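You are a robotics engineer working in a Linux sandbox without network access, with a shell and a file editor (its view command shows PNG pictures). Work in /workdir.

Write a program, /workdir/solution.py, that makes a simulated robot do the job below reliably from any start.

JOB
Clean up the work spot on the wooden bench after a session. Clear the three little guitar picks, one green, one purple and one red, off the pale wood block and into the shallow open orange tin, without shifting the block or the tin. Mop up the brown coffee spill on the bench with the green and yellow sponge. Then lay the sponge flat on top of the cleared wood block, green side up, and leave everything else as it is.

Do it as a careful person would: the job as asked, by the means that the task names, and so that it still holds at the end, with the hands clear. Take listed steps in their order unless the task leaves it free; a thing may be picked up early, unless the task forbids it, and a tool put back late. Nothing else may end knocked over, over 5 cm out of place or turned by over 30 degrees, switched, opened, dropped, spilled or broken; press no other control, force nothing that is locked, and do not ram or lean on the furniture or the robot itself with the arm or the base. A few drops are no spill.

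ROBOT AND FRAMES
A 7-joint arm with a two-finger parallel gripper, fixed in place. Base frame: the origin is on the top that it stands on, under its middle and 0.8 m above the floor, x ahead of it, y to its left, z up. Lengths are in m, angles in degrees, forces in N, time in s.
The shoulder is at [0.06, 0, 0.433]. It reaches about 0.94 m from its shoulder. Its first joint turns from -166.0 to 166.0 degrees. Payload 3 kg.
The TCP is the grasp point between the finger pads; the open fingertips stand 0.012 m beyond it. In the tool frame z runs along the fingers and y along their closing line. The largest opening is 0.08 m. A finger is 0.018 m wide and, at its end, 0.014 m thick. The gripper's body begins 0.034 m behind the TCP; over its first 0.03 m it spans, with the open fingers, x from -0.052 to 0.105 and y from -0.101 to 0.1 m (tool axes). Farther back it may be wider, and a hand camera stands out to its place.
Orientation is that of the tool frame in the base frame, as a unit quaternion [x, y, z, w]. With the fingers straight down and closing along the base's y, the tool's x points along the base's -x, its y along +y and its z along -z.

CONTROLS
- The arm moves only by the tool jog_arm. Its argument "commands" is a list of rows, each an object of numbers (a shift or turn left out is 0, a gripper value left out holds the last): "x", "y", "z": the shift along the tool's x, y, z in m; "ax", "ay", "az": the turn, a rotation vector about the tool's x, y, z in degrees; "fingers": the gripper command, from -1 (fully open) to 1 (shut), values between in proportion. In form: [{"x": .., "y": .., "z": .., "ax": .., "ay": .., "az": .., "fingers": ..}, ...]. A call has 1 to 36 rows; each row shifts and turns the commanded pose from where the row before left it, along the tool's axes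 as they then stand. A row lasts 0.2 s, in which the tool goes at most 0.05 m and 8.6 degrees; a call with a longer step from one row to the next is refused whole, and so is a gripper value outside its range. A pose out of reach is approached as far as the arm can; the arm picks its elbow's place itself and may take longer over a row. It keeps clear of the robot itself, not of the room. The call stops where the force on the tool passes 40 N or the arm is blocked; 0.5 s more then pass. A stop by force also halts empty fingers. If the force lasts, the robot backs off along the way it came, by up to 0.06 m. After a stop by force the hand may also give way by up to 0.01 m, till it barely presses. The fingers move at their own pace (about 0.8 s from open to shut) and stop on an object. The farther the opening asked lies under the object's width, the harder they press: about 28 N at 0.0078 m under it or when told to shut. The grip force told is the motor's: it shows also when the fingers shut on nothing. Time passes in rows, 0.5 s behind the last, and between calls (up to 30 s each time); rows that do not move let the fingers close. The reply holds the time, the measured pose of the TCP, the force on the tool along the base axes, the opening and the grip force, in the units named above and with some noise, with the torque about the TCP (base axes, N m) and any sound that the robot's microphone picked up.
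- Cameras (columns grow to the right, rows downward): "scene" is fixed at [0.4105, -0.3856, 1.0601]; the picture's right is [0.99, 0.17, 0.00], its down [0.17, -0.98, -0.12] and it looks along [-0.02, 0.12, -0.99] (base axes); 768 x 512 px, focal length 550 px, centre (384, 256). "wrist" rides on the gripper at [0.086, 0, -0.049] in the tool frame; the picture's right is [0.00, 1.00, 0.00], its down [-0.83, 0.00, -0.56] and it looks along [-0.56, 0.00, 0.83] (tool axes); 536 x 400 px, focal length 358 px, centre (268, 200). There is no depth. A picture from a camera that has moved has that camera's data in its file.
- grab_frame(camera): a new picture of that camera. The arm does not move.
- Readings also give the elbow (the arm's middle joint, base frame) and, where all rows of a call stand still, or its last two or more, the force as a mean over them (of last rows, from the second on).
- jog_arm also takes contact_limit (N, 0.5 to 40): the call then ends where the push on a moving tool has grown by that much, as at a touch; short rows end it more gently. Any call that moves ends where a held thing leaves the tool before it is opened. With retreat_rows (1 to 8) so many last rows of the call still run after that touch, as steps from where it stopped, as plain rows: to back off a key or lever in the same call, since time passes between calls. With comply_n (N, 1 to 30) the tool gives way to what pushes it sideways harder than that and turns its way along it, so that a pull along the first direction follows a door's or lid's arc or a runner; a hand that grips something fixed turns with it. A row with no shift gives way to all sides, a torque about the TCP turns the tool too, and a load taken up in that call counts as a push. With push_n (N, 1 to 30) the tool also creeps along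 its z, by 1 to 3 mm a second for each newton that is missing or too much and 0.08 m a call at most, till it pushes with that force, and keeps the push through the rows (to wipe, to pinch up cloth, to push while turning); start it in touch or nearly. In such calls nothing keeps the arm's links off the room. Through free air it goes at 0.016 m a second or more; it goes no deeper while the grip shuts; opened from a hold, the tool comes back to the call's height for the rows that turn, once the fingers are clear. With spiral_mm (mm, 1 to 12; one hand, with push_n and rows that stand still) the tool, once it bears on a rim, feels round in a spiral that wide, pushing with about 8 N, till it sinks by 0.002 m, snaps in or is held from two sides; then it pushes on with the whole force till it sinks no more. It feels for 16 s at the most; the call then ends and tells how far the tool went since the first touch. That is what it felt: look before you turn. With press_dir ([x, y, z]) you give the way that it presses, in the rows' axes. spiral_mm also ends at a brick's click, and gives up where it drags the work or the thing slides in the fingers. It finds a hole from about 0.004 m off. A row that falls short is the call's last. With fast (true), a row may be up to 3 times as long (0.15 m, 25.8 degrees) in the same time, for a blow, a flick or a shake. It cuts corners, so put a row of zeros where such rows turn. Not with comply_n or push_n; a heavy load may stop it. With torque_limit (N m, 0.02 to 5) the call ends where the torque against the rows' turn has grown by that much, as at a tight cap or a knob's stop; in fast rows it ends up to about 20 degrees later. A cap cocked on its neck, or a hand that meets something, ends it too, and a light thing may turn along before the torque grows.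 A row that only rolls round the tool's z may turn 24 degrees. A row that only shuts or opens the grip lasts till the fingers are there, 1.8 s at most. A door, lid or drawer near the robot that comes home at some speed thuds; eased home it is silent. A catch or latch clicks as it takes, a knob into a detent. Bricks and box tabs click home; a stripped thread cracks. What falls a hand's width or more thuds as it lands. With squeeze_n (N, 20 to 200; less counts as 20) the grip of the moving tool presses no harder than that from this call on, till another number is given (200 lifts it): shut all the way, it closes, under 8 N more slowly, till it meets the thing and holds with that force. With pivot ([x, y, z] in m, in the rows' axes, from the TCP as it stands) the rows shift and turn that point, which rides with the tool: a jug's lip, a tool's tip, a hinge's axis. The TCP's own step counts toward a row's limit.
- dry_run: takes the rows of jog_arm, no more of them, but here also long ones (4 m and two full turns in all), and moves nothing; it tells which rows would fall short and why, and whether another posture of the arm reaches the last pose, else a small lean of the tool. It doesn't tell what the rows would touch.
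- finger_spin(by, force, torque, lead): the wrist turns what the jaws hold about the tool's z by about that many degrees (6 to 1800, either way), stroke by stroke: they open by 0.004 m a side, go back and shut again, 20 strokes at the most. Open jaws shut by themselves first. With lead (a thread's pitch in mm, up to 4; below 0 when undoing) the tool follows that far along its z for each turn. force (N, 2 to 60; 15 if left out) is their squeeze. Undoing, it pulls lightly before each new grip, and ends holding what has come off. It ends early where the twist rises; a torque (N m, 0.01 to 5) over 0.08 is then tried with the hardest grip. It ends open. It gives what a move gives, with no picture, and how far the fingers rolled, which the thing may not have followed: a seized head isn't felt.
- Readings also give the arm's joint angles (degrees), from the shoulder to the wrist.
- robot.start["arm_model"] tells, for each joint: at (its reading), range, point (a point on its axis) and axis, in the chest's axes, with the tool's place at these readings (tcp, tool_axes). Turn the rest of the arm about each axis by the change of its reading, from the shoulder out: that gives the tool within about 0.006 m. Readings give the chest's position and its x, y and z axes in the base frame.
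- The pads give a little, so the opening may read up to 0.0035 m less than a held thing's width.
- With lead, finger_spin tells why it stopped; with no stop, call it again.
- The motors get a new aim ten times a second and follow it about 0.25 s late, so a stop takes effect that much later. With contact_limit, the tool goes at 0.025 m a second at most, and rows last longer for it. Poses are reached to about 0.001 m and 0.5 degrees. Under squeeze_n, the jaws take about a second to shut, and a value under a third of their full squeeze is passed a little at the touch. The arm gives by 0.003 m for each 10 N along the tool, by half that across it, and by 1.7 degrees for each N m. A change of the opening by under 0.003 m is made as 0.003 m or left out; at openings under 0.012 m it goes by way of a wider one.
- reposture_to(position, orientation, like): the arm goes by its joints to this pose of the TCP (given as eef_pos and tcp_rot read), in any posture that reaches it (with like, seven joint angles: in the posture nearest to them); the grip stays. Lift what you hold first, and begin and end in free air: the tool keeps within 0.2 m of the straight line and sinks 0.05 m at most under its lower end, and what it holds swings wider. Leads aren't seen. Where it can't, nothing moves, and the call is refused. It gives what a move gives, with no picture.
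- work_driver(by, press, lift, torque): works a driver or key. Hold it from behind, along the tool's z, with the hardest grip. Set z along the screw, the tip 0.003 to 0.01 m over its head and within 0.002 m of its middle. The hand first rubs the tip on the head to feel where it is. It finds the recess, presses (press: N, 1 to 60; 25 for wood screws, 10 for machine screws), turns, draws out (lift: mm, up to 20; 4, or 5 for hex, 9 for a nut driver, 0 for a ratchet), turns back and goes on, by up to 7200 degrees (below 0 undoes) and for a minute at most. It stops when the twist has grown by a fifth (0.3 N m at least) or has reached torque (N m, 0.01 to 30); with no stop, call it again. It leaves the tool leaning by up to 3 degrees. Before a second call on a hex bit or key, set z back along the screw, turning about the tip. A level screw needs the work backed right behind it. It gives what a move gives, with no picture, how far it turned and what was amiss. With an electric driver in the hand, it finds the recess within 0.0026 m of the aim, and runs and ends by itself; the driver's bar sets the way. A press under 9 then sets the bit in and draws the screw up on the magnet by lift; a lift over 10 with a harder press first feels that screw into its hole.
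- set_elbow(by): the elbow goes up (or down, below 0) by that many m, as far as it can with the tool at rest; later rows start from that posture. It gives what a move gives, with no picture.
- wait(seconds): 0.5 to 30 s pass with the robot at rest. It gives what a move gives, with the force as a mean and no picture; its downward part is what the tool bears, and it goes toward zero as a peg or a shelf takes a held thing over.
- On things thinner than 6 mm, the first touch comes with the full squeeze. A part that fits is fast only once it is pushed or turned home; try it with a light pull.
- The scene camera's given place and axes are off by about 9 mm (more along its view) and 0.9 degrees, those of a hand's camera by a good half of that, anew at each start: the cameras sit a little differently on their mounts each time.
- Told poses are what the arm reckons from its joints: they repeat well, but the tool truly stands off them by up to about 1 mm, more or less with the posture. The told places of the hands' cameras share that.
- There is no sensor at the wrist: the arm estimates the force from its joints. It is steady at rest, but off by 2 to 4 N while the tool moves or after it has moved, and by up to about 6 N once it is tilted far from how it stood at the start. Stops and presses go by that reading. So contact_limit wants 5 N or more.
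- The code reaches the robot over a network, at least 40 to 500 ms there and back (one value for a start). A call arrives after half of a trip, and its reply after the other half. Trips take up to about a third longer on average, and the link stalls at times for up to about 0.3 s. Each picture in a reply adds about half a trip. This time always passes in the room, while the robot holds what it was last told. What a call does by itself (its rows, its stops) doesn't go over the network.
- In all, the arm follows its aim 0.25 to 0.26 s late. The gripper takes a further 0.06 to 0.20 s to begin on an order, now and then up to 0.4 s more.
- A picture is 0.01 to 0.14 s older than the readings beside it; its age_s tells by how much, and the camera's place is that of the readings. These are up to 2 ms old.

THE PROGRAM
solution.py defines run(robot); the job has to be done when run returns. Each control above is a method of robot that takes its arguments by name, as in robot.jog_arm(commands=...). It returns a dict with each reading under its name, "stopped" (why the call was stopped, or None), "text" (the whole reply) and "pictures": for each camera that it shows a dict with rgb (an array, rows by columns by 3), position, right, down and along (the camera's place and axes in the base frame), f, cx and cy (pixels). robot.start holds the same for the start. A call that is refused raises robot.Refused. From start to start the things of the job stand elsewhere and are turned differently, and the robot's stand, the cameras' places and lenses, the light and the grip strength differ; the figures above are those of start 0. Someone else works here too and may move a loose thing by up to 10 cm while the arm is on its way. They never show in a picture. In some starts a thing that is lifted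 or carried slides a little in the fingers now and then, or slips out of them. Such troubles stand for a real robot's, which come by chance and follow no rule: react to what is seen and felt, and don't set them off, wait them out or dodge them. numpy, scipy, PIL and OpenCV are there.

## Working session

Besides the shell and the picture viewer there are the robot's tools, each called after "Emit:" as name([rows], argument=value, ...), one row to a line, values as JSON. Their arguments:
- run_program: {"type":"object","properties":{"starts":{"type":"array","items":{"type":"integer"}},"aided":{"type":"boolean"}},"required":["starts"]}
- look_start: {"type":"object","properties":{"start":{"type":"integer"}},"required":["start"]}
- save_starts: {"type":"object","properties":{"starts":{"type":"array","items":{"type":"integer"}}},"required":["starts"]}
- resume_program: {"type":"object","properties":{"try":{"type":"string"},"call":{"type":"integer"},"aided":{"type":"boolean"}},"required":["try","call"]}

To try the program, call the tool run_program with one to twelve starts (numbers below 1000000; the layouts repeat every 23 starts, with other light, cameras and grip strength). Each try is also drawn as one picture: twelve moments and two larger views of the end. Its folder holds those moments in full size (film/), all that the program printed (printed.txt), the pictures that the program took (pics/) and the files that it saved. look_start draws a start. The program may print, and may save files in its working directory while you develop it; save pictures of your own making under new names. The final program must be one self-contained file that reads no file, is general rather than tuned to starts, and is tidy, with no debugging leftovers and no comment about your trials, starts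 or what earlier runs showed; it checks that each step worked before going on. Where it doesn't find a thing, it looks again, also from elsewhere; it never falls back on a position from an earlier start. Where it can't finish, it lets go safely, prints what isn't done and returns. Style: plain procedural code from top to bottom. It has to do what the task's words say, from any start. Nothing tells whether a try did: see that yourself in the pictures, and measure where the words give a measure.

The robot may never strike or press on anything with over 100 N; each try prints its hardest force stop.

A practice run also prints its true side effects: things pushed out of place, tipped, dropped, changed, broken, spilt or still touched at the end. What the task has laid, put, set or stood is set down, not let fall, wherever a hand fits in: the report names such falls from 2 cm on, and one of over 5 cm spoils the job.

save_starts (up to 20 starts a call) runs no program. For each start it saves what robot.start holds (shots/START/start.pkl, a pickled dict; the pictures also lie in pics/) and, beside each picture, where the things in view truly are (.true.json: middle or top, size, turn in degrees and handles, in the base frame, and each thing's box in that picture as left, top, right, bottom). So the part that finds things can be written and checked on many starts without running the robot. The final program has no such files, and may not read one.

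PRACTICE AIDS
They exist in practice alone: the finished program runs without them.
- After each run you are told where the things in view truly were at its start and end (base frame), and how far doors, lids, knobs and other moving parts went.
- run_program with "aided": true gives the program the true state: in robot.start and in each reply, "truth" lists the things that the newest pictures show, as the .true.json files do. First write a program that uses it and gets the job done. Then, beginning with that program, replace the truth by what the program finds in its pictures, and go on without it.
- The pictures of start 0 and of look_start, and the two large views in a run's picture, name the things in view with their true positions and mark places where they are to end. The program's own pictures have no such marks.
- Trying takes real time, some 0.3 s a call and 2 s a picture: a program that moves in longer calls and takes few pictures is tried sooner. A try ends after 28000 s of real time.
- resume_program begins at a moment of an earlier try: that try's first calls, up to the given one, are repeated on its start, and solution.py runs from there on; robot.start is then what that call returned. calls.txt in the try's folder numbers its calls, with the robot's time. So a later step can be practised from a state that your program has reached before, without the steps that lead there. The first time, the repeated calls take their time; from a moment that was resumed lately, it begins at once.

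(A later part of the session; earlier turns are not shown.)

```bash
cd /workdir/work; cat p1_head.py p2_see.py
```

```text
"""Put three guitar picks into a tin, mop up a spill and lay the sponge on the wood block.

Lengths are in m and angles in degrees, in the robot's base frame; the bench top is z = 0.
"""
import itertools
import re

import cv2
import numpy as np
from scipy import ndimage
from scipy.optimize import least_squares
from scipy.spatial.transform import Rotation

# The things of the job: length, width, height.
BLOCK = (0.160, 0.060, 0.045)
TIN = (0.095, 0.078, 0.020)
SPONGE = (0.090, 0.060, 0.032)
BLOCK_FACE = (0.155, 0.055, 0.045)      # the block up to its rounded edges
SCOURER = 0.007                         # thickness of the sponge's green layer
TIN_FLOOR = 0.004
TIN_WALL = 0.003
PICK_THICKNESS = 0.0015
PICK_OUTLINE = 0.001 * np.array([(0, -17.45), (7.25, -9.6), (13, 4.05), (10.9, 10.05),
                                 (0, 12.55), (-10.9, 10.05), (-13, 4.05), (-7.25, -9.6)])
PICK_COLOURS = ("green", "purple", "red")
WOOD_TINT = np.array([0.21, 0.27])      # log(red / green) and log(green / blue)

# The robot.
SHOULDER = np.array([0.06, 0.0, 0.433])
UPPER_ARM, FOREARM = 0.3266, 0.3928
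UPPER_ARM_KINK, FOREARM_KINK = 14.63, 12.13     # by which they slant, as the elbow is set off
WRIST_BACK, WRIST_ASIDE = 0.207, 0.088  # from the TCP to the middle of the wrist
FINGERTIP = 0.0123                      # beyond the TCP
OPEN = 0.08
CAMERA_AHEAD, CAMERA_ABOVE = 0.086, 0.049
FINGER_ROW, FINGER_GAP = 308, slice(150, 385)   # where the fingers show to the hand's camera
SLIP = "held thing left"
STAND = (0.35, 0.34, 0.10)              # the plate that the arm is bolted to
STAND_PLACE = {"xy": np.array([-0.015, 0.05]), "yaw": 0.0, "z": 0.0}

# The shelf that runs along the back of the bench.
SHELF_DISTANCE, SHELF_HEIGHT = 0.39, 0.43   # from the arm's first joint, and over the bench

# How the work is done.
HIGH = 0.28                             # a height of the TCP that clears all on the bench
DRAWN_IN = 0.31                         # a radius at which the arm can turn freely
SPONGE_HOLD = 0.024                     # the TCP's height over the sponge's underside
SPONGE_SQUEEZED = 0.034
SPONGE_PITCHES = (0, 15, 25, -12)
MAP_CORNER, MAP_CELL, MAP_COUNT = np.array([-0.5, -1.0]), 0.01, (200, 160)
MAP_LEVELS = (0.0, 0.015, 0.03, 0.045, 0.06, 0.08, 0.10, 0.13, 0.17, 0.23)


class Unfinished(Exception):
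    """A step can't be completed."""



# ---------------------------------------------------------------- plane geometry

def turn2(angle):
    c, s = np.cos(np.radians(angle)), np.sin(np.radians(angle))
    return np.array([[c, -s], [s, c]])


def towards(angle):
    return np.stack([np.cos(np.radians(angle)), np.sin(np.radians(angle))], -1)


def heading(vector):
    return np.degrees(np.arctan2(vector[..., 1], vector[..., 0]))


def distance(one, other):
    return np.linalg.norm(np.asarray(one)[..., :2] - np.asarray(other)[..., :2], axis=-1)


def wrap(angle, period=360.0):
    return (angle + period / 2) % period - period / 2


def at_height(points, z):
    points = np.asarray(points, float)
    return np.concatenate([points[..., :2], np.full(points.shape[:-1] + (1,), z)], -1)


def in_frame(thing, points):
    """Points in the axes of a thing, which is a dict with its middle "xy" and its "yaw"."""
    return (np.asarray(points)[..., :2] - thing["xy"]) @ turn2(thing["yaw"])


def from_frame(thing, points):
    return np.asarray(points) @ turn2(thing["yaw"]).T + thing["xy"]


def corners(thing, size, margin=0.0):
    half = np.array(size[:2]) / 2 + margin
    return from_frame(thing, np.array([(-1, -1), (1, -1), (1, 1), (-1, 1)]) * half)


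def outside(thing, size, points):
    """How far points lie outside a thing's rectangle; below 0 within it."""
    return (np.abs(in_frame(thing, points)) - np.array(size[:2]) / 2).max(-1)


def grid(*axes):
    return np.stack(np.meshgrid(*axes), -1).reshape(-1, len(axes))


def box_points(*ranges, spacing=0.017):
    return grid(*(np.linspace(low, high, int(np.ceil((high - low) / spacing)) + 1)
                  for low, high in ranges))


def sides_of(outline):
    """A convex, anticlockwise outline's outward normals and its sides' distances from 0."""
    sides = np.roll(outline, -1, 0) - outline
    normals = np.stack([sides[:, 1], -sides[:, 0]], 1) / np.linalg.norm(sides, axis=1)[:, None]
    return normals, (normals * outline).sum(1)


def outside_outline(outline, points):
    normals, distances = sides_of(outline)
    return (np.asarray(points)[..., :2] @ normals.T - distances).max(-1)


def area_of(outline):
    return cv2.contourArea(np.float32(outline * 1000)) / 1e6


def middle_of(outline):
    moments = cv2.moments(np.float32(outline * 1000))
    return np.array([moments["m10"], moments["m01"]]) / max(moments["m00"], 1e-9) / 1000


# ---------------------------------------------------------------- pictures

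def make_view(picture):
    """A picture as tint (two log colour ratios) and log brightness, with its camera."""
    logs = np.log(cv2.GaussianBlur(np.float32(picture["rgb"]), (0, 0), 0.9) + 4)
    tint = np.dstack([logs[..., 0] - logs[..., 1], logs[..., 1] - logs[..., 2]])
    light = logs.mean(2)
    woody = (np.linalg.norm(tint - WOOD_TINT, axis=2) < 0.17) & (light > 3.0)
    wood = np.median(tint[woody], 0) if woody.mean() > 0.05 else WOOD_TINT
    eye = np.array(picture["position"], float)
    axes = np.array([picture["right"], picture["down"], picture["along"]], float)
    return {"tint": np.float32(tint - wood), "light": light, "shown": np.ones(light.shape, bool),
            "told": (eye, axes), "eye": eye, "axes": axes, "f": picture["f"],
            "centre": np.array([picture["cx"], picture["cy"]]) - 0.5}


def remount(view, mount):
    """The view with its camera shifted (m) and turned (rad) in the camera's own axes."""
    eye, axes = view["told"]
    return dict(view, eye=eye + mount[:3] @ axes,
                axes=Rotation.from_rotvec(mount[3:]).as_matrix() @ axes)


def to_pixels(view, points):
    local = (np.asarray(points) - view["eye"]) @ view["axes"].T
    return view["centre"] + view["f"] * local[..., :2] / np.maximum(local[..., 2:], 1e-3)


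def to_plane(view, pixels, z):
    rays = at_height((np.asarray(pixels, float) - view["centre"]) / view["f"], 1.0) @ view["axes"]
    return view["eye"][:2] + rays[..., :2] * (z - view["eye"][2]) / np.minimum(rays[..., 2:], -1e-3)


def sample(view, image, points):
    """The image's values where the points show in it; 0 for points beyond its borders."""
    pixels = np.clip(np.round(to_pixels(view, points)), -1, 9999).astype(int)
    rows, columns = image.shape[:2]
    inside = (pixels >= 0).all(-1) & (pixels < (columns, rows)).all(-1)
    values = image[np.clip(pixels[..., 1], 0, rows - 1), np.clip(pixels[..., 0], 0, columns - 1)]
    values[~inside] = 0
    return values


def top_down(view, image, frame, z, half, step):
    """The image as seen from above, on the level z around a frame; rows run along its y."""
    count = 2 * int(round(half / step)) + 1
    cells = np.float32([(0, 0), (1, 0), (1, 1), (0, 1)]) * 10 + count // 2
    pixels = to_pixels(view, at_height(from_frame(frame, (cells - count // 2) * step), z))
    warp = cv2.getPerspectiveTransform(cells, np.float32(pixels))
    return cv2.warpPerspective(np.float32(image), warp, (count, count),
                               flags=cv2.INTER_LINEAR | cv2.WARP_INVERSE_MAP)


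def steepness(image):
    return np.sqrt(sum(cv2.Sobel(image, cv2.CV_32F, *way, scale=1 / 8) ** 2
                       for way in ((1, 0), (0, 1))).sum(2))


def patches(view, mask, z, least_area, gap=3):
    """The mask's patches with their outlines on the level z; "cut" if partly out of sight."""
    mask = mask & view["shown"]
    joined = cv2.morphologyEx(np.uint8(mask), cv2.MORPH_CLOSE, np.ones((gap, gap)))
    inner = ndimage.binary_erosion(view["shown"], iterations=gap)
    found = []
    for contour in cv2.findContours(joined, cv2.RETR_EXTERNAL, cv2.CHAIN_APPROX_NONE)[0]:
        outline = to_plane(view, contour[:, 0], z)
        own = inner[contour[:, 0, 1], contour[:, 0, 0]]
        if own.sum() < 8 or area_of(outline) < least_area:
            continue
        inside = cv2.drawContours(np.zeros_like(joined), [contour], 0, 1, -1) > 0
        middle, sides, yaw = cv2.minAreaRect(np.float32(outline * 1000))
        found.append({"xy": np.array(middle) / 1000, "yaw": yaw, "length": max(sides) / 1000,
                      "area": area_of(outline), "outline": outline, "border": contour[own, 0],
                      "cut": not own.all(), "tint": np.median(view["tint"][inside & mask], 0)})
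    return found


def bare_wood(view):
    """The mask of the large, even areas of bench or floor."""
    image = cv2.GaussianBlur(np.dstack([view["tint"], view["light"] * 0.3]), (0, 0), 1.6)
    even = (steepness(image) < 0.016) & (np.linalg.norm(image[..., :2], axis=2) < 0.3)
    labels, _ = ndimage.label(ndimage.binary_opening(even & view["shown"], np.ones((5, 5))))
    sizes = np.bincount(labels.ravel())
    tints = [np.bincount(labels.ravel(), image[..., part].ravel()) / sizes for part in (0, 1)]
    woody = (sizes > 2500) & (np.hypot(*tints) < 0.14) | (sizes > 20000)
    return ndimage.binary_closing(woody[labels] & (labels > 0), np.ones((7, 7)))


# ---------------------------------------------------------------- finding things in a picture

def fit_silhouette(view, patch, size, low, high):
    """The pose of a box whose part between two levels shows as the patch."""
    pixels = patch["border"][::max(1, len(patch["border"]) // 150)]
    layers = np.array([to_plane(view, pixels, z) for z in np.linspace(low, high, 3)])
    grain = max(0.001, np.linalg.norm(at_height(patch["xy"], high) - view["eye"]) / view["f"])

    def misses(guess):
        return outside({"xy": guess[:2] * grain, "yaw": guess[2]}, size, layers).min(0) / grain

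    middle = middle_of(layers[1]) / grain
    fit = min((least_squares(misses, [*middle, patch["yaw"] + turn], loss="soft_l1", max_nfev=40)
               for turn in (0, 90)), key=lambda fit: fit.cost)
    filled = min(1.0, patch["area"] / (0.9 * size[0] * size[1]))
    return {"xy": fit.x[:2] * grain, "yaw": fit.x[2], "z": high - size[2], "cut": patch["cut"],
            "misfit": np.mean(np.abs(fit.fun)) + (1 if patch["cut"] else 8) * (1 - filled)}


def best_fit(fits):
    return min((fit for fit in fits if fit["misfit"] < 3), key=lambda fit: fit["misfit"], default=None)


def see_sponge(view):
    """The sponge by its green face, on the bench or on the block."""
    red, yellow = view["tint"].transpose(2, 0, 1)
    fits = []
    for top in (SPONGE[2], SPONGE[2] + BLOCK[2]):
        for patch in patches(view, (red < -0.36) & (yellow > -0.35), top, 0.002):
            if patch["tint"][1] > -0.2 and patch["length"] < 0.15:
                fits.append(fit_silhouette(view, patch, SPONGE, top - SCOURER, top))
    return best_fit(fits)


def see_tin(view):
    red, yellow = view["tint"].transpose(2, 0, 1)
    fits = []
    for orange in ((red > 0.2) & (yellow > -0.35), (red > 0.24) & (yellow < red - 0.08)):
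        for patch in patches(view, orange, TIN[2], 0.003):
            if -0.52 < patch["tint"][1] - patch["tint"][0] < 0 and patch["length"] < 0.15:
                fits.append(fit_silhouette(view, patch, TIN, 0.0, TIN[2]))
    return best_fit(fits)


def see_spill(view):
    """The brown, dark, puddle-sized patch with bare wood around it."""
    red, yellow = view["tint"].transpose(2, 0, 1)
    brown = (red > 0.08) & (yellow > 0.1) & (red + yellow > 0.33)
    brown &= (yellow > red - 0.15) | (view["light"] < 2.9)
    bare = bare_wood(view)
    best, best_score = None, 0.0
    for patch in patches(view, brown, 0.0, 0.001, gap=9):
        hull = cv2.convexHull(np.float32(patch["outline"]))[:, 0].astype(float)
        spokes = patch["outline"] - patch["xy"]
        spokes *= 1 + 0.016 / np.linalg.norm(spokes, axis=1, keepdims=True).clip(0.005)
        ring = at_height(patch["xy"] + spokes, 0.0)
        ring = ring[sample(view, view["shown"], ring)]
        if patch["length"] > 0.13 or len(ring) < 20 or patch["tint"][1] < patch["tint"][0] - 0.26:
            continue
        around = np.mean(sample(view, bare, ring))
        darker = (np.median(sample(view, view["light"], ring))
                  - np.median(sample(view, view["light"], at_height(patch["outline"], 0.0))))
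        if around > 0.55 and darker > 0.2 and around * patch["area"] > best_score:
            best, best_score = dict(patch, outline=hull, z=0.0), around * patch["area"]
    return best


def see_stain(view, spill):
    """The area at the spill's place that is still browner and darker than the wood around it."""
    span = np.arange(-spill["length"], spill["length"], 0.002)
    points = at_height(spill["xy"] + grid(span, span), 0.0)
    points = points[sample(view, view["shown"], points)]
    apart = outside_outline(spill["outline"], points)
    image = cv2.GaussianBlur(np.dstack([view["tint"], view["light"]]), (0, 0), 2)
    red, yellow, light = sample(view, image, points).T
    ring = (apart > 0.008) & (apart < 0.03) & (np.hypot(red, yellow) < 0.25)
    if ring.sum() < 50:
        return 0.0
    browner = (red + yellow > np.percentile((red + yellow)[ring], 85) + 0.12) & (yellow > red - 0.1)
    stained = browner & (red > 0) & (light < np.median(light[ring])) & (apart < 0.004)
    return stained.sum() * 0.002 ** 2


def even_regions(view, limit):
    """Labels of the areas of even tint, each grown up to the steepest change around it."""
    tint = cv2.GaussianBlur(view["tint"], (0, 0), 0.9)
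    labels, _ = ndimage.label(ndimage.binary_opening(steepness(tint) < limit, np.ones((2, 2))))
    grown = np.int32(labels)
    nearest = ndimage.distance_transform_edt(labels == 0, return_distances=False, return_indices=True)
    grown = grown[tuple(nearest)]
    means = np.stack([ndimage.mean(tint[..., c], labels, np.arange(labels.max() + 1)) for c in (0, 1)], 1)
    for _ in range(3):
        for shift in ((0, 1), (1, 0), (0, -1), (-1, 0)):
            other = np.roll(grown, shift, (0, 1))
            rows, columns = np.nonzero((other != grown) & (labels == 0))
            own, near = (np.linalg.norm(tint[rows, columns] - means[g[rows, columns]], axis=1)
                         for g in (grown, other))
            grown[rows[near < own], columns[near < own]] = other[rows[near < own], columns[near < own]]
    return grown, np.bincount(labels.ravel()), means


def pick_colour(tint):
    hue = heading(tint) % 360
    if np.linalg.norm(tint) < 0.16 or 0 < hue < 135:
        return None
    return "green" if hue < 245 else "purple" if hue < 291 else "red"


def fit_pick(view, pixels):
    """A pick's outline fitted to a region's border: its place, and its height by its size."""
    level = BLOCK[2] + PICK_THICKNESS / 2
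    points = to_plane(view, pixels, level)
    middle, drop = middle_of(points), view["eye"][2] - level
    flank = (middle - view["eye"][:2]) * PICK_THICKNESS / drop / 2
    normals, distances = sides_of(PICK_OUTLINE)

    def misses(guess):
        turned = normals @ turn2(guess[2]).T
        return ((points - middle - guess[:2] / 1000) @ turned.T - np.abs(turned @ flank)
                - distances * guess[3]).max(1) * 1000

    scale = np.sqrt(area_of(points) / area_of(PICK_OUTLINE))
    guesses = [np.array([0, 0, yaw, scale]) for yaw in range(0, 360, 10)]
    guesses.sort(key=lambda guess: np.std(misses(guess)))
    fit = min((least_squares(misses, guess, loss="cauchy", f_scale=0.3, x_scale=[1, 1, 5, 0.05],
                             max_nfev=25) for guess in guesses[:4]), key=lambda fit: fit.cost)
    scale = max(fit.x[3], 0.1)
    return {"pixel": to_pixels(view, at_height(middle + fit.x[:2] / 1000, level)), "yaw": fit.x[2],
            "z": view["eye"][2] - drop / scale, "misfit": np.mean(np.abs(fit.fun)) / scale,
            "whole": np.mean(fit.fun > -0.6 * scale)}


def see_picks(view, rough=False):
    """The pick-shaped patches of the picks' colours; rough lets less exact shapes pass."""
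    found = []
    for limit in (0.022, 0.04, 0.07):
        labels, core_sizes, tints = even_regions(view, limit)
        for label, box in enumerate(ndimage.find_objects(labels), 1):
            colour = pick_colour(tints[label])
            if box is None or colour is None or core_sizes[label] < 8:
                continue
            region = ndimage.binary_fill_holes(labels[box] == label)
            fine = cv2.resize(np.uint8(region), None, fx=4, fy=4, interpolation=cv2.INTER_NEAREST)
            border = max(cv2.findContours(fine, cv2.RETR_EXTERNAL, cv2.CHAIN_APPROX_NONE)[0], key=len)
            pixels = (border[::max(1, len(border) // 120), 0] - 1.5) / 4 + (box[1].start, box[0].start)
            points = to_plane(view, pixels, BLOCK[2] / 2)
            sides = cv2.minAreaRect(np.float32(points * 1000))[1]
            if not (0.00022 < area_of(points) < 0.0016 and max(sides) < 1.6 * min(sides)):
                continue
            ring = at_height(middle_of(points) + 0.026 * towards(np.arange(0, 360, 15)), BLOCK[2] / 2)
            on_wood = np.mean(np.linalg.norm(sample(view, view["tint"], ring), axis=1) < 0.2) > 0.4
            if rough and not on_wood:
                continue
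            pick = fit_pick(view, pixels)
            if pick["misfit"] < (1.6 if rough else 0.75):
                found.append(dict(pick, colour=colour, on_wood=on_wood))
    picks = []
    for pick in sorted(found, key=lambda pick: pick["misfit"]):
        pick["xy"] = to_plane(view, pick["pixel"], BLOCK[2])
        if all(np.linalg.norm(pick["xy"] - other["xy"]) > 0.008 for other in picks):
            picks.append(pick)
    return picks


def edge_scores(view, frame, half, step):
    """For each place around the frame: how well the picture shows the block's edges there."""
    length, width, height = BLOCK_FACE
    wood = view["shown"] & (np.linalg.norm(view["tint"], axis=2) < 0.35)
    stack = np.dstack([view["tint"] * 1.5, view["light"], ndimage.binary_erosion(wood, iterations=3)])
    spots = np.arange(-int(round(half / step)), int(round(half / step)) + 1) * step
    eye = in_frame(frame, view["eye"])
    total = 0.0
    for z in (height - 0.001, 0.0):
        image = top_down(view, stack, frame, z, half, step)
        valid = cv2.erode(np.float32(image[..., 3] > 0.99), np.ones((3, 3)))
        for axis, reach, side in ((0, length / 2, width), (1, width / 2, length)):
            slope = cv2.Sobel(image[..., :3], cv2.CV_32F, 1 - axis, axis, scale=0.002 / 8 / step)
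            slope = np.clip(slope, -0.15, 0.15) * valid[..., None]
            parts = int(np.ceil(side / 0.06))
            span = (side - 0.008) / parts / step
            window = (1, int(span) | 1) if axis == 0 else (int(span) | 1, 1)
            line = np.tanh(np.linalg.norm(cv2.blur(slope, window), axis=2) / 0.06)
            for sign in (-1, 1):
                facing = sign * (eye[axis] - spots) > reach if z == 0 else np.ones(len(spots))
                for part in range(parts):
                    shift = np.array([sign * reach / step, (part - (parts - 1) / 2) * span])
                    shift = shift if axis == 0 else shift[::-1]
                    moved = cv2.warpAffine(line, np.float32([[1, 0, -shift[0]], [0, 1, -shift[1]]]),
                                           line.shape)
                    total = total + moved * (facing[None, :] if axis == 0 else facing[:, None])
    return total, spots


def fit_block(views, guess, reach, turn, allowed=None):
    """The pose within reach and turn of the guess at which the views best show the block's edges."""
    best = dict(guess)
    for step, yaw_step in ((0.002, 3.0), (0.001, 1.0)):
        start, best = best, dict(best, score=-1.0)
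        for yaw in start["yaw"] + np.arange(-turn, turn + 0.1, yaw_step):
            frame = {"xy": start["xy"], "yaw": yaw}
            results = [edge_scores(view, frame, reach + BLOCK[0] / 2 + 0.008, step) for view in views]
            scores = (sum(result[0] for result in results) / len(views)).ravel()
            places = from_frame(frame, grid(results[0][1], results[0][1]))
            near = np.flatnonzero(np.linalg.norm(places - start["xy"], axis=1) <= reach)
            if allowed is not None:
                near = near[allowed(places[near], yaw)]
            if len(near) and scores[near].max() > best["score"]:
                index = near[np.argmax(scores[near])]
                best = {"xy": places[index], "yaw": yaw, "z": 0.0, "score": scores[index]}
        reach, turn = 0.004, 2.0
    return best
```

```bash
cd /workdir/work; cat p3_move.py
```

```text
# ---------------------------------------------------------------- the arm's reach and room
# A pose is [x, y, z, yaw, pitch, roll]. Yaw is the heading of the hand's camera side, pitch
# lifts that side, so that the fingers point towards it, and roll leans them along their closing line.

def make_poses(xy, z, yaw, pitch=0.0, roll=0.0):
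    xy = np.asarray(xy, float)
    return np.stack(np.broadcast_arrays(xy[..., 0], xy[..., 1], z, yaw, pitch, roll), -1)


def tool_axes(poses):
    angles = np.reshape(poses, (-1, 6))[:, 3:] * (1, -1, -1) + (0, 0, 180)
    axes = Rotation.from_euler("ZYX", angles, degrees=True).as_matrix()
    return axes.reshape(np.shape(poses)[:-1] + (3, 3))


def shifted(poses, by):
    return poses + (*by, 0, 0, 0, 0)


def raised(poses, by):
    return poses + (0, 0, by, 0, 0, 0)


def to_polar(poses):
    """Bearing and radius about the first joint, height, twist of the wrist, pitch and roll."""
    polar = np.array(poses, float)
    polar[..., 0], polar[..., 1] = heading(poses[..., :2] - SHOULDER[:2]), distance(poses, SHOULDER)
    polar[..., 3] = (poses[..., 3] - polar[..., 0] - 45) % 360 + 45
    return polar


def from_polar(polar):
    poses = np.array(polar, float)
    poses[..., :2] = SHOULDER[:2] + polar[..., 1:2] * towards(polar[..., 0])
    poses[..., 3] += polar[..., 0]
    return poses


def corner_angle(side, other_side, opposite):
    cosine = (side ** 2 + other_side ** 2 - opposite ** 2) / (2 * side * other_side)
    return np.degrees(np.arccos(np.clip(cosine, -1, 1)))


def lean_of(twist, pitch, roll):
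    """How far the fingers point away from the first joint, round it, and down."""
    twist, pitch, roll = np.radians(twist), np.radians(pitch), np.radians(roll)
    ahead, beside = np.sin(pitch) * np.cos(roll), np.sin(roll)
    return (ahead * np.cos(twist) + beside * np.sin(twist),
            ahead * np.sin(twist) - beside * np.cos(twist), np.cos(pitch) * np.cos(roll))


def arm_shape(radius, z, twist, pitch, roll):
    """With the elbow upright: the wrist's radius and span from the shoulder, and joints 2, 4, 6."""
    out, aside, level = lean_of(twist, pitch, roll)
    offset = WRIST_ASIDE / np.sqrt(1 - out ** 2)
    back = WRIST_BACK - offset * out
    wrist_out = np.hypot(radius - offset - back * out, back * aside)
    wrist_up = z + back * level - SHOULDER[2]
    span = np.hypot(wrist_out, wrist_up)
    at_shoulder = corner_angle(UPPER_ARM, span, FOREARM)
    second = np.degrees(np.arctan2(wrist_out, wrist_up)) - at_shoulder - UPPER_ARM_KINK
    fourth = at_shoulder + corner_angle(FOREARM, span, UPPER_ARM) + UPPER_ARM_KINK + FOREARM_KINK
    sixth = 180 - second - fourth - np.degrees(np.arctan2(out, level))
    return wrist_out, span, second, fourth, sixth


def radius_works(job, bearing, radius, z, twist, pitch, roll):
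    """Whether the arm's joints stay within their limits, and the arm clear of the shelf."""
    wrist_out, span, second, _, sixth = arm_shape(radius, z, twist, pitch, roll)
    works = (span > 0.23) & (span < 0.712) & (second < 97) & (sixth > -31) & (radius > 0.16)
    if job["along_bench"] is None:
        return works
    # The last joint's housing stands over the hand, and the forearm ends to the left of the wrist.
    housing = radius - WRIST_BACK * lean_of(twist, pitch, roll)[0]
    along, across = np.moveaxis(towards(bearing - job["along_bench"]), -1, 0)
    sideways = np.maximum(np.abs(housing * across), np.abs(wrist_out * across + 0.09 * along))
    return works & ((sideways + 0.06 < SHELF_DISTANCE) | (z + WRIST_BACK + 0.1 < SHELF_HEIGHT))


def reachable(job, poses):
    bearing, radius, z, twist, pitch, roll = np.moveaxis(to_polar(poses), -1, 0)
    aside = np.degrees(np.arcsin(np.abs(lean_of(twist, pitch, roll)[1])))
    return (radius_works(job, bearing, radius, z, twist, pitch, roll) & (twist > 75) & (twist < 378)
            & (aside <= np.interp(radius, (0.3, 0.45), (13, 30))))


def into_reach(job, polar):
    """Polar poses, each moved in or out as little as it takes to be reachable."""
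    bearing, radius, *rest = polar.T[..., None]
    radii = np.hstack([radius, np.tile(np.arange(0.16, 0.9, 0.002), (len(polar), 1))])
    works = radius_works(job, bearing, radii, *rest)
    nearest = np.where(works, np.abs(radii - radius), 9).argmin(1)
    return np.column_stack([bearing, radii[np.arange(len(polar)), nearest], *rest])


def above(job, pose, by):
    """The reachable pose that is that much higher."""
    return from_polar(into_reach(job, to_polar(raised(pose, by)[None])))[0]


def body_points():
    """The gripper's body, its camera and the wrist above them, in the tool's axes."""
    return np.vstack([box_points((-0.028, 0.028), (-0.101, 0.101), (-0.066, -0.034)),
                      box_points((-0.052, 0.036), (-0.04, 0.04), (-0.066, -0.034)),
                      box_points((0.06, 0.108), (-0.022, 0.022), (-0.082, -0.034)),
                      box_points((-0.055, 0.055), (-0.06, 0.06), (-0.2, -0.1), spacing=0.04)])


def finger_points(opening):
    one = box_points((-0.009, 0.009), (opening / 2, opening / 2 + 0.014), (0.0, FINGERTIP), spacing=0.007)
    return np.vstack([one, one * (1, -1, 1)])


def place_points(poses, points):
    return poses[:, None, :3] + points @ tool_axes(poses).transpose(0, 2, 1)


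def known_boxes(job):
    boxes = {"stand": (STAND_PLACE, STAND), "block": (job["block"], BLOCK),
             "tin": (job["tin"], TIN), "sponge": (job["sponge"], SPONGE)}
    return {name: box for name, box in boxes.items() if box[0] is not None}


def map_cells():
    return MAP_CORNER + grid(np.arange(MAP_COUNT[1]), np.arange(MAP_COUNT[0])) * MAP_CELL


def note_free_space(job, view):
    """Lower the map of heights wherever the view looks through to the bare bench."""
    bare = bare_wood(dict(view, shown=view["shown"] & ~view.get("arm", np.False_)))
    cells, heights = map_cells(), job["heights"]
    for level in MAP_LEVELS:
        free = sample(view, bare, at_height(cells, level))
        heights[free] = np.minimum(heights[free], level)


def doubtful_heights(job):
    """How high things may stand at each cell of the map, leaving out the known ones."""
    cells, heights = map_cells(), job["heights"].copy()
    for thing, size in known_boxes(job).values():
        heights[outside(thing, size, cells) < 0.02] = 0.0
    if job["spill"] is not None:
        heights[distance(cells, job["spill"]["xy"]) < job["spill"]["length"] / 2 + 0.015] = 0.0
    return heights.reshape(MAP_COUNT)


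def clashes(job, poses, points, margin, ignore=()):
    """For each pose: whether the tool's points meet a known thing, and their risk with others."""
    heights, hits, risks = doubtful_heights(job), [], []
    for start in range(0, len(poses), 500):
        placed = place_points(poses[start:start + 500], points)
        hit = np.zeros(placed.shape[:2], bool)
        for name, (thing, size) in known_boxes(job).items():
            if name not in ignore:
                low = placed[..., 2] < thing["z"] + size[2] + 0.005
                hit[low] |= outside(thing, size, placed[low]) < margin
        cell = np.round((placed[..., :2] - MAP_CORNER) / MAP_CELL).astype(int)
        cell = np.clip(cell, 0, np.array(MAP_COUNT[::-1]) - 1)
        depth = heights[cell[..., 1], cell[..., 0]] - np.maximum(placed[..., 2], 0)
        hits.append(hit.any(1))
        risks.append(np.clip(depth / 0.01, 0, 1).sum(1))
    return np.concatenate(hits), np.concatenate(risks)


def rate_poses(job, poses, lower_parts, ignore=(), lift=0.035):
    """The cost of working at each pose; infinite where it's out of reach or a thing is in the way."""
    costs = np.full(len(poses), np.inf)
    index = np.flatnonzero(reachable(job, poses) & reachable(job, raised(poses, lift)))
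    if len(index):
        body_hit, body_risk = clashes(job, poses[index], body_points(), 0.008, ("sponge",))
        lower_hit, lower_risk = clashes(job, poses[index], lower_parts, 0.005, ignore)
        costs[index] = np.where(body_hit | lower_hit, np.inf, np.sqrt(body_risk + lower_risk))
    return costs


def turning_cost(job, poses):
    return np.abs(to_polar(poses)[..., 3] - to_polar(job["pose"])[3]) / 200


# ---------------------------------------------------------------- moving

def is_gripping(job):
    return job["reading"]["gripper_force"] > 2.0


def take_reading(job, reading):
    """Note the tool's pose, and the place at which the fingers lose what they hold."""
    rotation = Rotation.from_quat(reading["tcp_rot"])
    yaw, down, over = rotation.as_euler("ZYX", degrees=True)
    job["reading"] = reading
    job["pose"] = np.array([*reading["eef_pos"], yaw, -down, wrap(180 - over)])
    if job["held"] is not None and not is_gripping(job):
        job["held"], job["left_at"] = None, job["pose"][:2].copy()
    return reading


def is_at(job, pose, higher):
    """Whether the tool is at the pose, or no more than that much over it."""
    return distance(job["pose"], pose) < 0.005 and job["pose"][2] < pose[2] + higher


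def set_opening(job, opening):
    job["opening"] = opening
    take_reading(job, job["robot"].jog_arm(commands=[{"fingers": float(1 - 2 * opening / OPEN)}]))


def make_rows(job, path, step):
    """Rows from the measured pose through the path, and for each the pose that it heads for."""
    position, axes, rows, aims = job["pose"][:3], tool_axes(job["pose"]), [], []
    for aim, pose in enumerate(path):
        turn = Rotation.from_matrix(axes.T @ tool_axes(pose)).as_rotvec(degrees=True)
        shift = pose[:3] - position
        count = max(1, int(np.ceil(max(np.linalg.norm(shift) / step, np.linalg.norm(turn) / 8.4))))
        for _ in range(count):
            values = (*(shift / count) @ axes, *turn / count)
            rows.append(dict(zip(("x", "y", "z", "ax", "ay", "az"), map(float, values))))
            aims.append(aim)
            axes = axes @ Rotation.from_rotvec(turn / count, degrees=True).as_matrix()
        position = pose[:3]
    return rows, aims


def follow(job, path, step=0.045, **touch):
    """Move the tool through the poses; returns why it stopped short, or None."""
    for _ in range(12):
        rows, aims = make_rows(job, path, step)
        for first in range(0, len(rows), 36):
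            reading = job["robot"].jog_arm(commands=rows[first:first + 36], **touch)
            stopped = take_reading(job, reading)["stopped"]
            if stopped:
                break
        # A call also stops where a held thing is lost, or just shifts in the fingers.
        if not stopped or SLIP not in stopped or touch and not is_gripping(job):
            break
        row = re.search(r"row (\d+)", stopped)
        path = path[aims[min(first + int(row.group(1)) if row else first, len(aims) - 1)]:]
    return stopped


def move(job, path, step=0.045):
    """Move through free air."""
    if len(path) and follow(job, path, step):
        raise Unfinished("the arm was stopped on its way")


def hop(job, pose):
    """Go by the joints to a pose near by, and so keep the elbow upright and the wrist unwound."""
    bearing, radius, z, twist, pitch, roll = to_polar(pose)
    _, _, second, fourth, sixth = arm_shape(radius, z, twist, pitch, roll)
    posture = np.array([bearing, second, 0, fourth, 0, sixth, 180 - twist])
    orientation = Rotation.from_matrix(tool_axes(pose)).as_quat()
    for _ in range(8):
        try:
            reading = job["robot"].reposture_to(
                position=pose[:3].tolist(), orientation=orientation.tolist(), like=posture.tolist())
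        except job["robot"].Refused:
            return move(job, [pose])
        stopped = take_reading(job, reading)["stopped"]
        if not stopped:
            return
        if SLIP not in stopped:
            break
    raise Unfinished("the arm was stopped on its way")


def touch_down(job, pose, lowest, step):
    """Lower the tool from the pose till it touches; tells whether it did."""
    bottom = raised(pose, lowest - pose[2])
    stopped = follow(job, [pose, bottom], step, contact_limit=5)
    return bool(stopped) and SLIP not in stopped


def rise(job, by):
    move(job, [above(job, job["pose"], by)], step=0.025)


def route(job, goal, cruise):
    """Three legs of poses: up to the cruising height, round the first joint, down to the goal."""
    stops = to_polar(np.array([job["pose"], job["pose"], goal, goal]))
    stops[1:3, 2] = cruise
    if abs(stops[3, 3] - stops[0, 3]) > 30:
        stops[1:3, 4:] = 0.0
    stops[1:3] = into_reach(job, stops[1:3])
    legs = []
    for one, other in zip(stops, stops[1:]):
        bearing, radius, z, twist, pitch, roll = other - one
        length = np.linalg.norm([np.radians(bearing) * max(one[1], other[1]), radius, z])
        turn = max(np.linalg.norm([bearing + twist, pitch, roll]), abs(twist) / 1.5)
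        count = int(np.ceil(max(length / 0.04, turn / 8) - 0.03))
        legs.append(from_polar(into_reach(job, np.linspace(one, other, count + 1)[1:])))
    return legs


def carried_points(job):
    fingers = finger_points(job["opening"])
    return fingers if job["held"] is None else np.vstack([fingers, job["held"]["points"]])


def travel(job, goal):
    """Go to the pose on the lowest route that is seen to be clear."""
    lowest = max(job["pose"][2], goal[2])
    heights = [lowest, *np.arange(lowest + 0.025, HIGH, 0.03), max(lowest, HIGH)]
    points = np.vstack([body_points(), carried_points(job)])
    points = np.vstack([points, points + (0, 0, 0.012)])
    routes, costs = [route(job, goal, height) for height in heights], []
    for height, legs in zip(heights, routes):
        hit, risk = clashes(job, np.vstack([*legs, goal]), points, 0.01)
        costs.append(50 * hit.sum() + risk.sum() + (height - lowest) / 0.05)
    up, across, down = routes[int(np.argmin(costs))]
    move(job, up)
    for pose in across[::-4][::-1]:
        hop(job, pose)
    move(job, down)


def swing_to(job, bearing, radius, twist=180):
    """Go to a place high over the bench, turning about the first joint at the smaller radius."""
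    start = to_polar(job["pose"])
    corner = (start[0], radius) if radius < start[1] else (bearing, start[1])
    for place, turned in ((corner, start[3]), ((bearing, radius), twist)):
        travel(job, from_polar(make_poses(place, HIGH, turned)))


# ---------------------------------------------------------------- looking

def wrist_view(job, picture):
    """The view of the hand's camera, without the fingers and what they hold."""
    view, top = remount(make_view(picture), job["mount"]), FINGER_ROW
    if job["held"] is not None:
        held = place_points(job["pose"][None], job["held"]["points"] + (0.008, 0, 0))
        top = int(np.clip(to_pixels(view, held)[..., 1].min(), 80, top))
    view["shown"][top:] = False
    if job["opening"] == OPEN:
        view["shown"][top:, FINGER_GAP] = True
    return view


def scene_view(job, picture, reading):
    """The view of the fixed camera, with a generous mask of the arm."""
    view, tcp = make_view(picture), np.array(reading["eef_pos"])
    joints = [at_height(SHOULDER, STAND[2]), SHOULDER, reading["elbow"], tcp + (0, 0, WRIST_BACK), tcp + (0, 0, 0.05)]
    arm = np.zeros(view["shown"].shape, np.uint8)
    for point in np.vstack([np.linspace(one, other, 10) for one, other in zip(joints, joints[1:])]):
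        depth = max((point - view["eye"]) @ view["axes"][2], 0.05)
        middle = np.clip(to_pixels(view, point), -5000, 5000).astype(int)
        cv2.circle(arm, tuple(map(int, middle)), int(view["f"] * 0.13 / depth), 1, -1)
    return dict(view, eye=view["eye"] + job["scene_shift"], arm=arm > 0)


def look(job, camera="wrist"):
    picture = job["robot"].grab_frame(camera=camera)["pictures"][camera]
    view = wrist_view(job, picture) if camera == "wrist" else scene_view(job, picture, job["reading"])
    if job["calibrated"]:
        note_free_space(job, view)
    return view


def look_at(job, xy, level, height, twists=None, slant=32.0):
    """A picture of a place by the hand's camera, from that high over its level if there is room."""
    if twists is None:
        twists = np.append(np.arange(90, 361, 15), np.clip(to_polar(job["pose"])[3], 80, 370))
    heights = np.arange(height, max(height, HIGH - level) + 0.02, 0.04)
    twists, heights = grid(twists, heights if job["calibrated"] else [height]).T
    yaws, drops = heading(xy - SHOULDER[:2]) + twists, heights + CAMERA_ABOVE
    places = xy + (drops * np.tan(np.radians(slant)) - CAMERA_AHEAD)[:, None] * towards(yaws)
    polar = into_reach(job, to_polar(make_poses(places, level + heights, yaws)))
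    polar[:, 3] = np.clip(polar[:, 3], 78, 375)
    poses = from_polar(polar)
    sight = poses[:, :2] + CAMERA_AHEAD * towards(poses[:, 3]) - xy
    ahead, aside = (np.degrees(np.arctan2((sight * towards(poses[:, 3] + turn)).sum(1), drops))
                    for turn in (0, 90))
    hit, risk = clashes(job, poses, np.vstack([body_points(), carried_points(job)]), 0.01)
    costs = np.minimum(((ahead - slant) / 8) ** 2 + (aside / 20) ** 2, 25) + turning_cost(job, poses)
    costs += 50 * hit + 2 * risk * job["calibrated"] + (heights - height) / 0.02
    travel(job, poses[np.argmin(costs)])
    return look(job)


def far_views(job, last_seen):
    """Views to search in, each taken when it is asked for: ever more of the bench."""
    if last_seen is not None:
        yield look_at(job, last_seen, 0.0, 0.24)
    yield look(job, "scene")
    middle = heading(job["scene_middle"] - SHOULDER[:2])
    for bearing in np.clip((middle - 75, middle + 75), -100, 100):
        swing_to(job, bearing, DRAWN_IN)
        yield look(job, "scene")
    for twist, turns in ((180, (60, 20, -20, -60)), (360, (-50, 0, 50))):
        for bearing in np.clip(middle + np.array(turns), -100, 100):
            swing_to(job, bearing, DRAWN_IN, twist)
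            yield look(job)


def look_closely(job, see, thing):
    """The thing as seen whole and from near by, with that view; None if it isn't there."""
    for height in (0.13, 0.15, 0.19):
        view = look_at(job, thing["xy"], thing["z"], height)
        aim, thing = thing["xy"], see(view)
        if thing is None:
            return None
        if not thing["cut"] and distance(thing["xy"], aim) < 0.04:
            break
    return dict(thing, view=view)


def find(job, name, see):
    """Find a thing anew: where it was last seen, else by searching the bench."""
    last = job[name]
    found = look_closely(job, see, last) if last is not None else None
    if found is None:
        for view in far_views(job, last["xy"] if last is not None else None):
            glimpse = see(view)
            found = look_closely(job, see, dict(glimpse, z=0.0)) if glimpse is not None else None
            if found is not None:
                break
        else:
            raise Unfinished(f"the {name} wasn't found")
    job[name] = found
    return found
```

```bash
cd /workdir/work; sed -n 1,330p p4_job.py
```

```text
# ---------------------------------------------------------------- the block and the cameras

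def pick_clusters(view):
    """Groups of differently coloured, pick-like patches that could share the block, best first."""
    picks = [pick for pick in see_picks(view, rough=True) if 0.2 < distance(pick["xy"], SHOULDER) < 0.9]
    clusters = []
    for pick in picks:
        near = [other for other in picks[::-1] if distance(other["xy"], pick["xy"]) < 0.085]
        members = list({other["colour"]: other for other in near}.values())
        clusters.append({"xy": np.mean([member["xy"] for member in members], 0), "picks": members,
                         "score": sum(2 - member["misfit"] for member in members)})
    clusters.sort(key=lambda cluster: -cluster["score"])
    return [cluster for index, cluster in enumerate(clusters) if cluster["score"] > 2.3
            and all(distance(cluster["xy"], other["xy"]) > 0.08 for other in clusters[:index])]


def match_picks(picks, others):
    """For each pick the same one among the others, or None; the two views may be a little off."""
    best, best_score = [None] * len(picks), 0.0
    for pick, other in itertools.product(picks, others):
        shift, matches, score = other["xy"] - pick["xy"], [], 0.0
        for one in picks:
            match = min(others, key=lambda near: distance(near["xy"], one["xy"] + shift))
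            same = (distance(match["xy"], one["xy"] + shift) < 0.007
                    and abs(wrap(match["yaw"] - one["yaw"])) < 12)
            matches.append(match if same else None)
            score += same * (1 + 0.5 * (match["colour"] == one["colour"]))
        if score > best_score and np.linalg.norm(shift) < 0.03:
            best, best_score = matches, score
    return best


def fit_mount(views, sightings):
    """The shift and turn of the hand's camera at which all views agree on the picks' places."""
    spread, level = np.array([0.005] * 3 + [0.009] * 3), BLOCK[2] + PICK_THICKNESS / 2
    tracks = list(zip(*(match_picks(max(sightings, key=len), picks) for picks in sightings)))

    def misses(mount):
        result = [[]]
        for track in tracks:
            places = np.array([to_plane(remount(view, mount), pick["pixel"], level)
                               for view, pick in zip(views, track) if pick is not None])
            if len(places) > 2:
                result.append((places - places.mean(0)).ravel() / 0.0003)
        return np.concatenate(result)

    def softened(mount):
        errors = misses(mount)
        return np.concatenate([mount / spread, errors / (1 + errors ** 2) ** 0.25])

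    mount = least_squares(softened, np.zeros(6), x_scale=spread).x
    agreeing = np.abs(misses(mount)) < 2.5
    return mount if agreeing.sum() >= 8 and agreeing.mean() > 0.7 else None


def picks_on_block_level(view):
    return [pick for pick in see_picks(view) if BLOCK[2] / 2 < pick["z"] < BLOCK[2] + 0.025]


def survey_block(job, xy):
    """Look at the picks from four sides, to set the hand's camera right and find the block."""
    views, sightings = [], []
    for twist, height in ((180, 0.16), (95, 0.12), (190, 0.075), (275, 0.12)):
        views.append(look_at(job, xy, BLOCK[2], height, twists=[twist]))
        sightings.append(picks_on_block_level(views[-1]))
        if not sightings[0]:
            return None
        if len(sightings[-1]) >= len(sightings[0]):
            xy = np.mean([pick["xy"] for pick in sightings[-1]], 0)
    mount = fit_mount(views, sightings)
    if mount is None:
        return None
    job["mount"] = mount
    views = [remount(view, mount) for view in views]
    last = max(reversed(range(len(views))), key=lambda index: len(sightings[index]))
    picks = [dict(pick, xy=to_plane(views[last], pick["pixel"], BLOCK[2])) for pick in sightings[last]]

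    def under_picks(middles, yaw):
        return np.all([outside(dict(pick, yaw=yaw), BLOCK, middles) < 0 for pick in picks], 0)

    guess = {"xy": np.mean([pick["xy"] for pick in picks], 0), "yaw": 0.0, "z": 0.0}
    job["block"] = fit_block(views, guess, 0.075, 90, under_picks)
    job["along_bench"] = job["block"]["yaw"]
    return views, picks


def survey(job):
    """Find the block by the picks on it, and the other things roughly."""
    start = job["robot"].start
    start_view = scene_view(job, start["pictures"]["scene"], start)
    job["scene_middle"] = to_plane(start_view, start_view["centre"], 0.0)
    result = None
    for view in itertools.chain([start_view], far_views(job, None)):
        for cluster in pick_clusters(view)[:2]:
            swing_to(job, heading(cluster["xy"] - SHOULDER[:2]), distance(cluster["xy"], SHOULDER))
            result = survey_block(job, cluster["xy"])
            if result is not None:
                break
        if result is not None:
            break
    else:
        raise Unfinished("the picks weren't found")
    views, picks = result
    shifts = [pick["xy"] - glimpse["xy"] for pick in picks for glimpse in cluster["picks"]
              if pick["colour"] == glimpse["colour"]]
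    if "arm" in view and shifts and np.linalg.norm(np.median(shifts, 0)) < 0.05:
        job["scene_shift"] = at_height(np.median(shifts, 0), 0.0)
    job["calibrated"] = True
    start_view = scene_view(job, start["pictures"]["scene"], start)
    for view in [start_view, *views]:
        note_free_space(job, view)
    for view in (start_view, look(job, "scene")):
        for name, see in (("tin", see_tin), ("sponge", see_sponge), ("spill", see_spill)):
            thing = see(view)
            if thing is not None and job[name] is None:
                job[name] = dict(thing, z=0.0)


def find_block(job):
    """Find the cleared block anew by its edges; tells whether it was seen well."""
    block = job["block"]
    for _ in range(3):
        aim, across = block["xy"], block["yaw"] + 90 - heading(block["xy"] - SHOULDER[:2])
        # Crosswise in the picture, all of it fits into the strip that a held sponge leaves free.
        twists = sorted((across + np.array([0, 180]) - 45) % 360 + 45,
                        key=lambda twist: abs(twist - to_polar(job["pose"])[3]))
        slant = 32.0 if job["held"] is None else 15.5
        views = [look_at(job, aim, BLOCK[2], 0.18, twists=[twist], slant=slant) for twist in twists]
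        block = fit_block(views, block, 0.11, 45)
        if distance(block["xy"], aim) < 0.015 and block["score"] > 5.3:
            job["block"] = block
            return True
    return False


# ---------------------------------------------------------------- the picks

def loose_picks(job, view, rough=False):
    """The picks outside the tin that the view shows, each on the block or on the bench."""
    picks = []
    for pick in see_picks(view, rough):
        on_block = to_plane(view, pick["pixel"], BLOCK[2] + PICK_THICKNESS / 2)
        on_bench = to_plane(view, pick["pixel"], PICK_THICKNESS / 2)
        if pick["z"] > BLOCK[2] / 2 and outside(job["block"], BLOCK, on_block) < 0.004:
            picks.append(dict(pick, xy=on_block, z=BLOCK[2]))
        elif pick["on_wood"] and not is_in_tin(job, view, pick):
            if rough or abs(pick["z"]) < BLOCK[2] / 2:
                picks.append(dict(pick, xy=on_bench, z=0.0))
    return picks


def is_in_tin(job, view, pick):
    return outside(job["tin"], TIN, to_plane(view, pick["pixel"], TIN_FLOOR)) < 0


def tin_shows_all_picks(job):
    """Count the picks in the tin, from several sides since they may glare or cover each other."""
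    find(job, "tin", see_tin)
    for twist in (100, 190, 280):
        view = look_at(job, job["tin"]["xy"], 0.0, 0.12, twists=[twist])
        if sum(is_in_tin(job, view, pick) for pick in see_picks(view)) >= len(PICK_COLOURS):
            return True
    return False


def search_picks(job):
    """Look for picks that have got astray: near the block and the tin first, then farther off."""
    block, tin = job["block"]["xy"], job["tin"]["xy"]
    spots = (block, tin) if job["left_at"] is None else (job["left_at"], block, tin)
    near_views = (look_at(job, spot, 0.0, 0.2, twists=[twist])
                  for twist in (180, 275, 95, 360) for spot in spots)
    checked = []
    for view in itertools.chain(near_views, far_views(job, None)):
        for glimpse in loose_picks(job, view, rough=True):
            xy = glimpse["xy"]
            tries = sum(distance(xy, old) < 0.03 for old in checked)
            if glimpse["misfit"] < 1.2 and distance(xy, block) < 0.45 and tries < 2:
                checked.append(xy)
                picks = loose_picks(job, look_at(job, xy, glimpse["z"], 0.13))
                if picks:
                    return picks
    return []


def plan_pinch(job, pick, picks):
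    """The best way to take a pick by its edges: the pose, the pick's width there, and a cost."""
    outline = from_frame(pick, PICK_OUTLINE)
    neighbours = [from_frame(other, PICK_OUTLINE) for other in picks
                  if distance(other["xy"], pick["xy"]) > 0.006]
    failed = [yaw for xy, yaw in job["failed"] if distance(xy, pick["xy"]) < 0.012]
    poses, widths, costs = [], [], []
    for yaw in pick["yaw"] + np.arange(1, 360, 2.0):
        frame = {"xy": pick["xy"], "yaw": yaw}
        along, across = in_frame(frame, outline).T
        touching = (across < across.min() + 0.0006, across > across.max() - 0.0006)
        frame["xy"] = from_frame(frame, (np.mean([along[side].mean() for side in touching]),
                                         (across.min() + across.max()) / 2))
        tips = from_frame(frame, finger_points(np.ptp(across) + 0.007)[:, :2])
        room = min((outside_outline(other, tips).min() for other in neighbours), default=1.0)
        # Parallel to one of its long flanks a pick sits firmest.
        skew = abs(wrap(yaw + 90 - pick["yaw"], 180))
        cost = np.interp(skew, (0, 23, 34, 60, 72, 90), (1.0, 0, 2.5, 4, 2.5, 2))
        cost += np.interp(room, (-0.01, 0, 0.002, 0.005), (30, 8, 2, 0))
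        cost += sum(1.5 * (abs(wrap(yaw - old, period)) < 12)
                    for old in failed for period in (180, 360))
        if pick["z"] > 0:
            overhang = outside(job["block"], BLOCK, tips).reshape(2, -1).min(1).max()
            cost += np.interp(overhang, (-0.005, 0.002), (0, 1.5))
        poses.append(make_poses(frame["xy"], pick["z"] + FINGERTIP, yaw))
        widths.append(np.ptp(across))
        costs.append(cost)
    poses = np.array(poses)
    ignore = ("block",) if pick["z"] > 0 else ()
    costs = np.array(costs) + turning_cost(job, poses) + pick["misfit"]
    costs += rate_poses(job, poses, finger_points(0.032), ignore, lift=0.006) / 2
    best = np.argmin(costs)
    return poses[best], widths[best], costs[best]


def hover_over_pick(job, picks):
    """Bring the hand over the pick that is easiest to take; gives it as seen from there, or None."""
    pick = min(picks, key=lambda pick: plan_pinch(job, pick, picks)[2])
    for looks in range(5):
        pose, width, cost = plan_pinch(job, pick, picks)
        if np.isinf(cost):
            raise Unfinished("the fingers can't get at a pick")
        hover = above(job, pose, 0.05)
        turn = abs(wrap(hover[3] - job["pose"][3]))
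        if looks and distance(hover, job["pose"]) < 0.008 and turn < 10:
            return dict(pick, pinch=pose, width=width)
        travel(job, hover)
        picks = loose_picks(job, look(job))
        if not picks:
            break
        seen = min(picks, key=lambda other: distance(other["xy"], pick["xy"]))
        misread = (distance(seen["xy"], pick["xy"]) < 0.005 and seen["misfit"] > pick["misfit"]
                   and abs(wrap(seen["yaw"] - pick["yaw"])) > 12)
        pick = pick if misread else seen
    job["failed"].append((pick["xy"], pose[3]))
    return None


def take_pick(job, pick):
    """Pinch the pick by its edges, with the fingertips on what it lies on, and lift it."""
    pose, width = pick["pinch"], pick["width"]
    set_opening(job, width + 0.007)
    move(job, [raised(pose, 0.007)], step=0.015)
    touched = touch_down(job, raised(pose, 0.006), pose[2] - 0.005, 0.001)
    if touched and job["pose"][2] > pose[2] + 0.0008:
        touched = touch_down(job, raised(pose, job["pose"][2] - pose[2]), pose[2] - 0.005, 0.001)
    if touched and is_at(job, pose, 0.003):
        # A hard squeeze would make the pick jump out, so the fingers stop just under its width.
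        set_opening(job, width - 0.0034)
        if job["reading"]["gripper_force"] < 5 and width > 0.026:
            set_opening(job, 0.021)
    if is_gripping(job):
        outline = at_height(from_frame(pick, PICK_OUTLINE), pick["z"])
        job["held"] = {"points": (outline - pose[:3]) @ tool_axes(pose), "from": pose}
    else:
        set_opening(job, width + 0.007)
    rise(job, 0.03)
    if job["held"] is None:
        job["failed"].append((pick["xy"], pose[3]))


def plan_release(job):
    """Where to let go of the held pick: low in the tin, and beside the others if it can be."""
    tin = job["tin"]
    options = grid(np.linspace(-0.028, 0.028, 9), np.linspace(-0.021, 0.021, 7),
                   (0.002, 0.009, 0.017), np.arange(0, 360, 15), (0, -12, 15, 25, 35))
    poses = make_poses(from_frame(tin, options[:, :2]), 0.0, tin["yaw"] + options[:, 3], options[:, 4])
    parts = np.vstack([finger_points(job["opening"] + 0.011), job["held"]["points"]])
    placed = place_points(poses, parts)
    poses[:, 2] = TIN_FLOOR + options[:, 2] - placed[..., 2].min(1)
    room = -outside(tin, TIN, placed).max(1) - TIN_WALL
    costs = np.abs(poses[:, 4]) / 12 + options[:, 2] / 0.005
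    costs += np.interp(room, (0.002, 0.007), (2, 0)) + turning_cost(job, poses)
    costs += np.interp(distance(poses, tin["xy"]), (0, 0.025), (0.5, 0))
    for spot in job["delivered"]:
        costs += np.interp(distance(poses, tin["xy"] + spot), (0.005, 0.03), (2.5, 0))
    fitting = np.flatnonzero(room > 0.002)
    for index in np.array_split(fitting[np.argsort(costs[fitting])], 8):
        totals = costs[index] + rate_poses(job, poses[index], parts, ("tin",), lift=0.025)
        if np.isfinite(totals).any():
            return poses[index[np.argmin(totals)]]
    raise Unfinished("the hand can't get into the tin")


def put_pick(job):
    """Set the held pick down in the tin, and see that the tin has stayed under it."""
    for _ in range(4):
        if job["held"] is None:
            return
        tin = find(job, "tin", see_tin)
        if job["held"] is None:
            return
        pose = plan_release(job)
        travel(job, raised(pose, 0.06))
        seen = see_tin(look(job))
        if seen is not None and distance(seen["xy"], tin["xy"]) > 0.012:
            job["tin"] = seen
            continue
        move(job, [raised(pose, 0.025)])
        touch_down(job, raised(pose, 0.024), pose[2], 0.005)
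        released = job["held"] is not None and is_at(job, pose, 0.006)
        if released:
            set_opening(job, job["opening"] + 0.011)
        rise(job, 0.025)
        rise(job, 0.035)
        if released:
            set_opening(job, OPEN)
            tin = find(job, "tin", see_tin)
            if outside(tin, TIN, pose) < 0 and not lies_beside_tin(job):
                job["delivered"].append(pose[:2] - tin["xy"])
            return
    raise Unfinished("the pick can't be set down in the tin")


def lies_beside_tin(job):
    return any(pick["z"] == 0 and outside(job["tin"], TIN, pick["xy"]) < 0.03
               for pick in loose_picks(job, job["tin"]["view"]))


def clear_picks(job):
    """Take the picks to the tin one by one; tells whether all are known to be in it."""
    find(job, "tin", see_tin)
    for _ in range(16):
        picks = loose_picks(job, look_at(job, job["block"]["xy"], BLOCK[2], 0.12))
```

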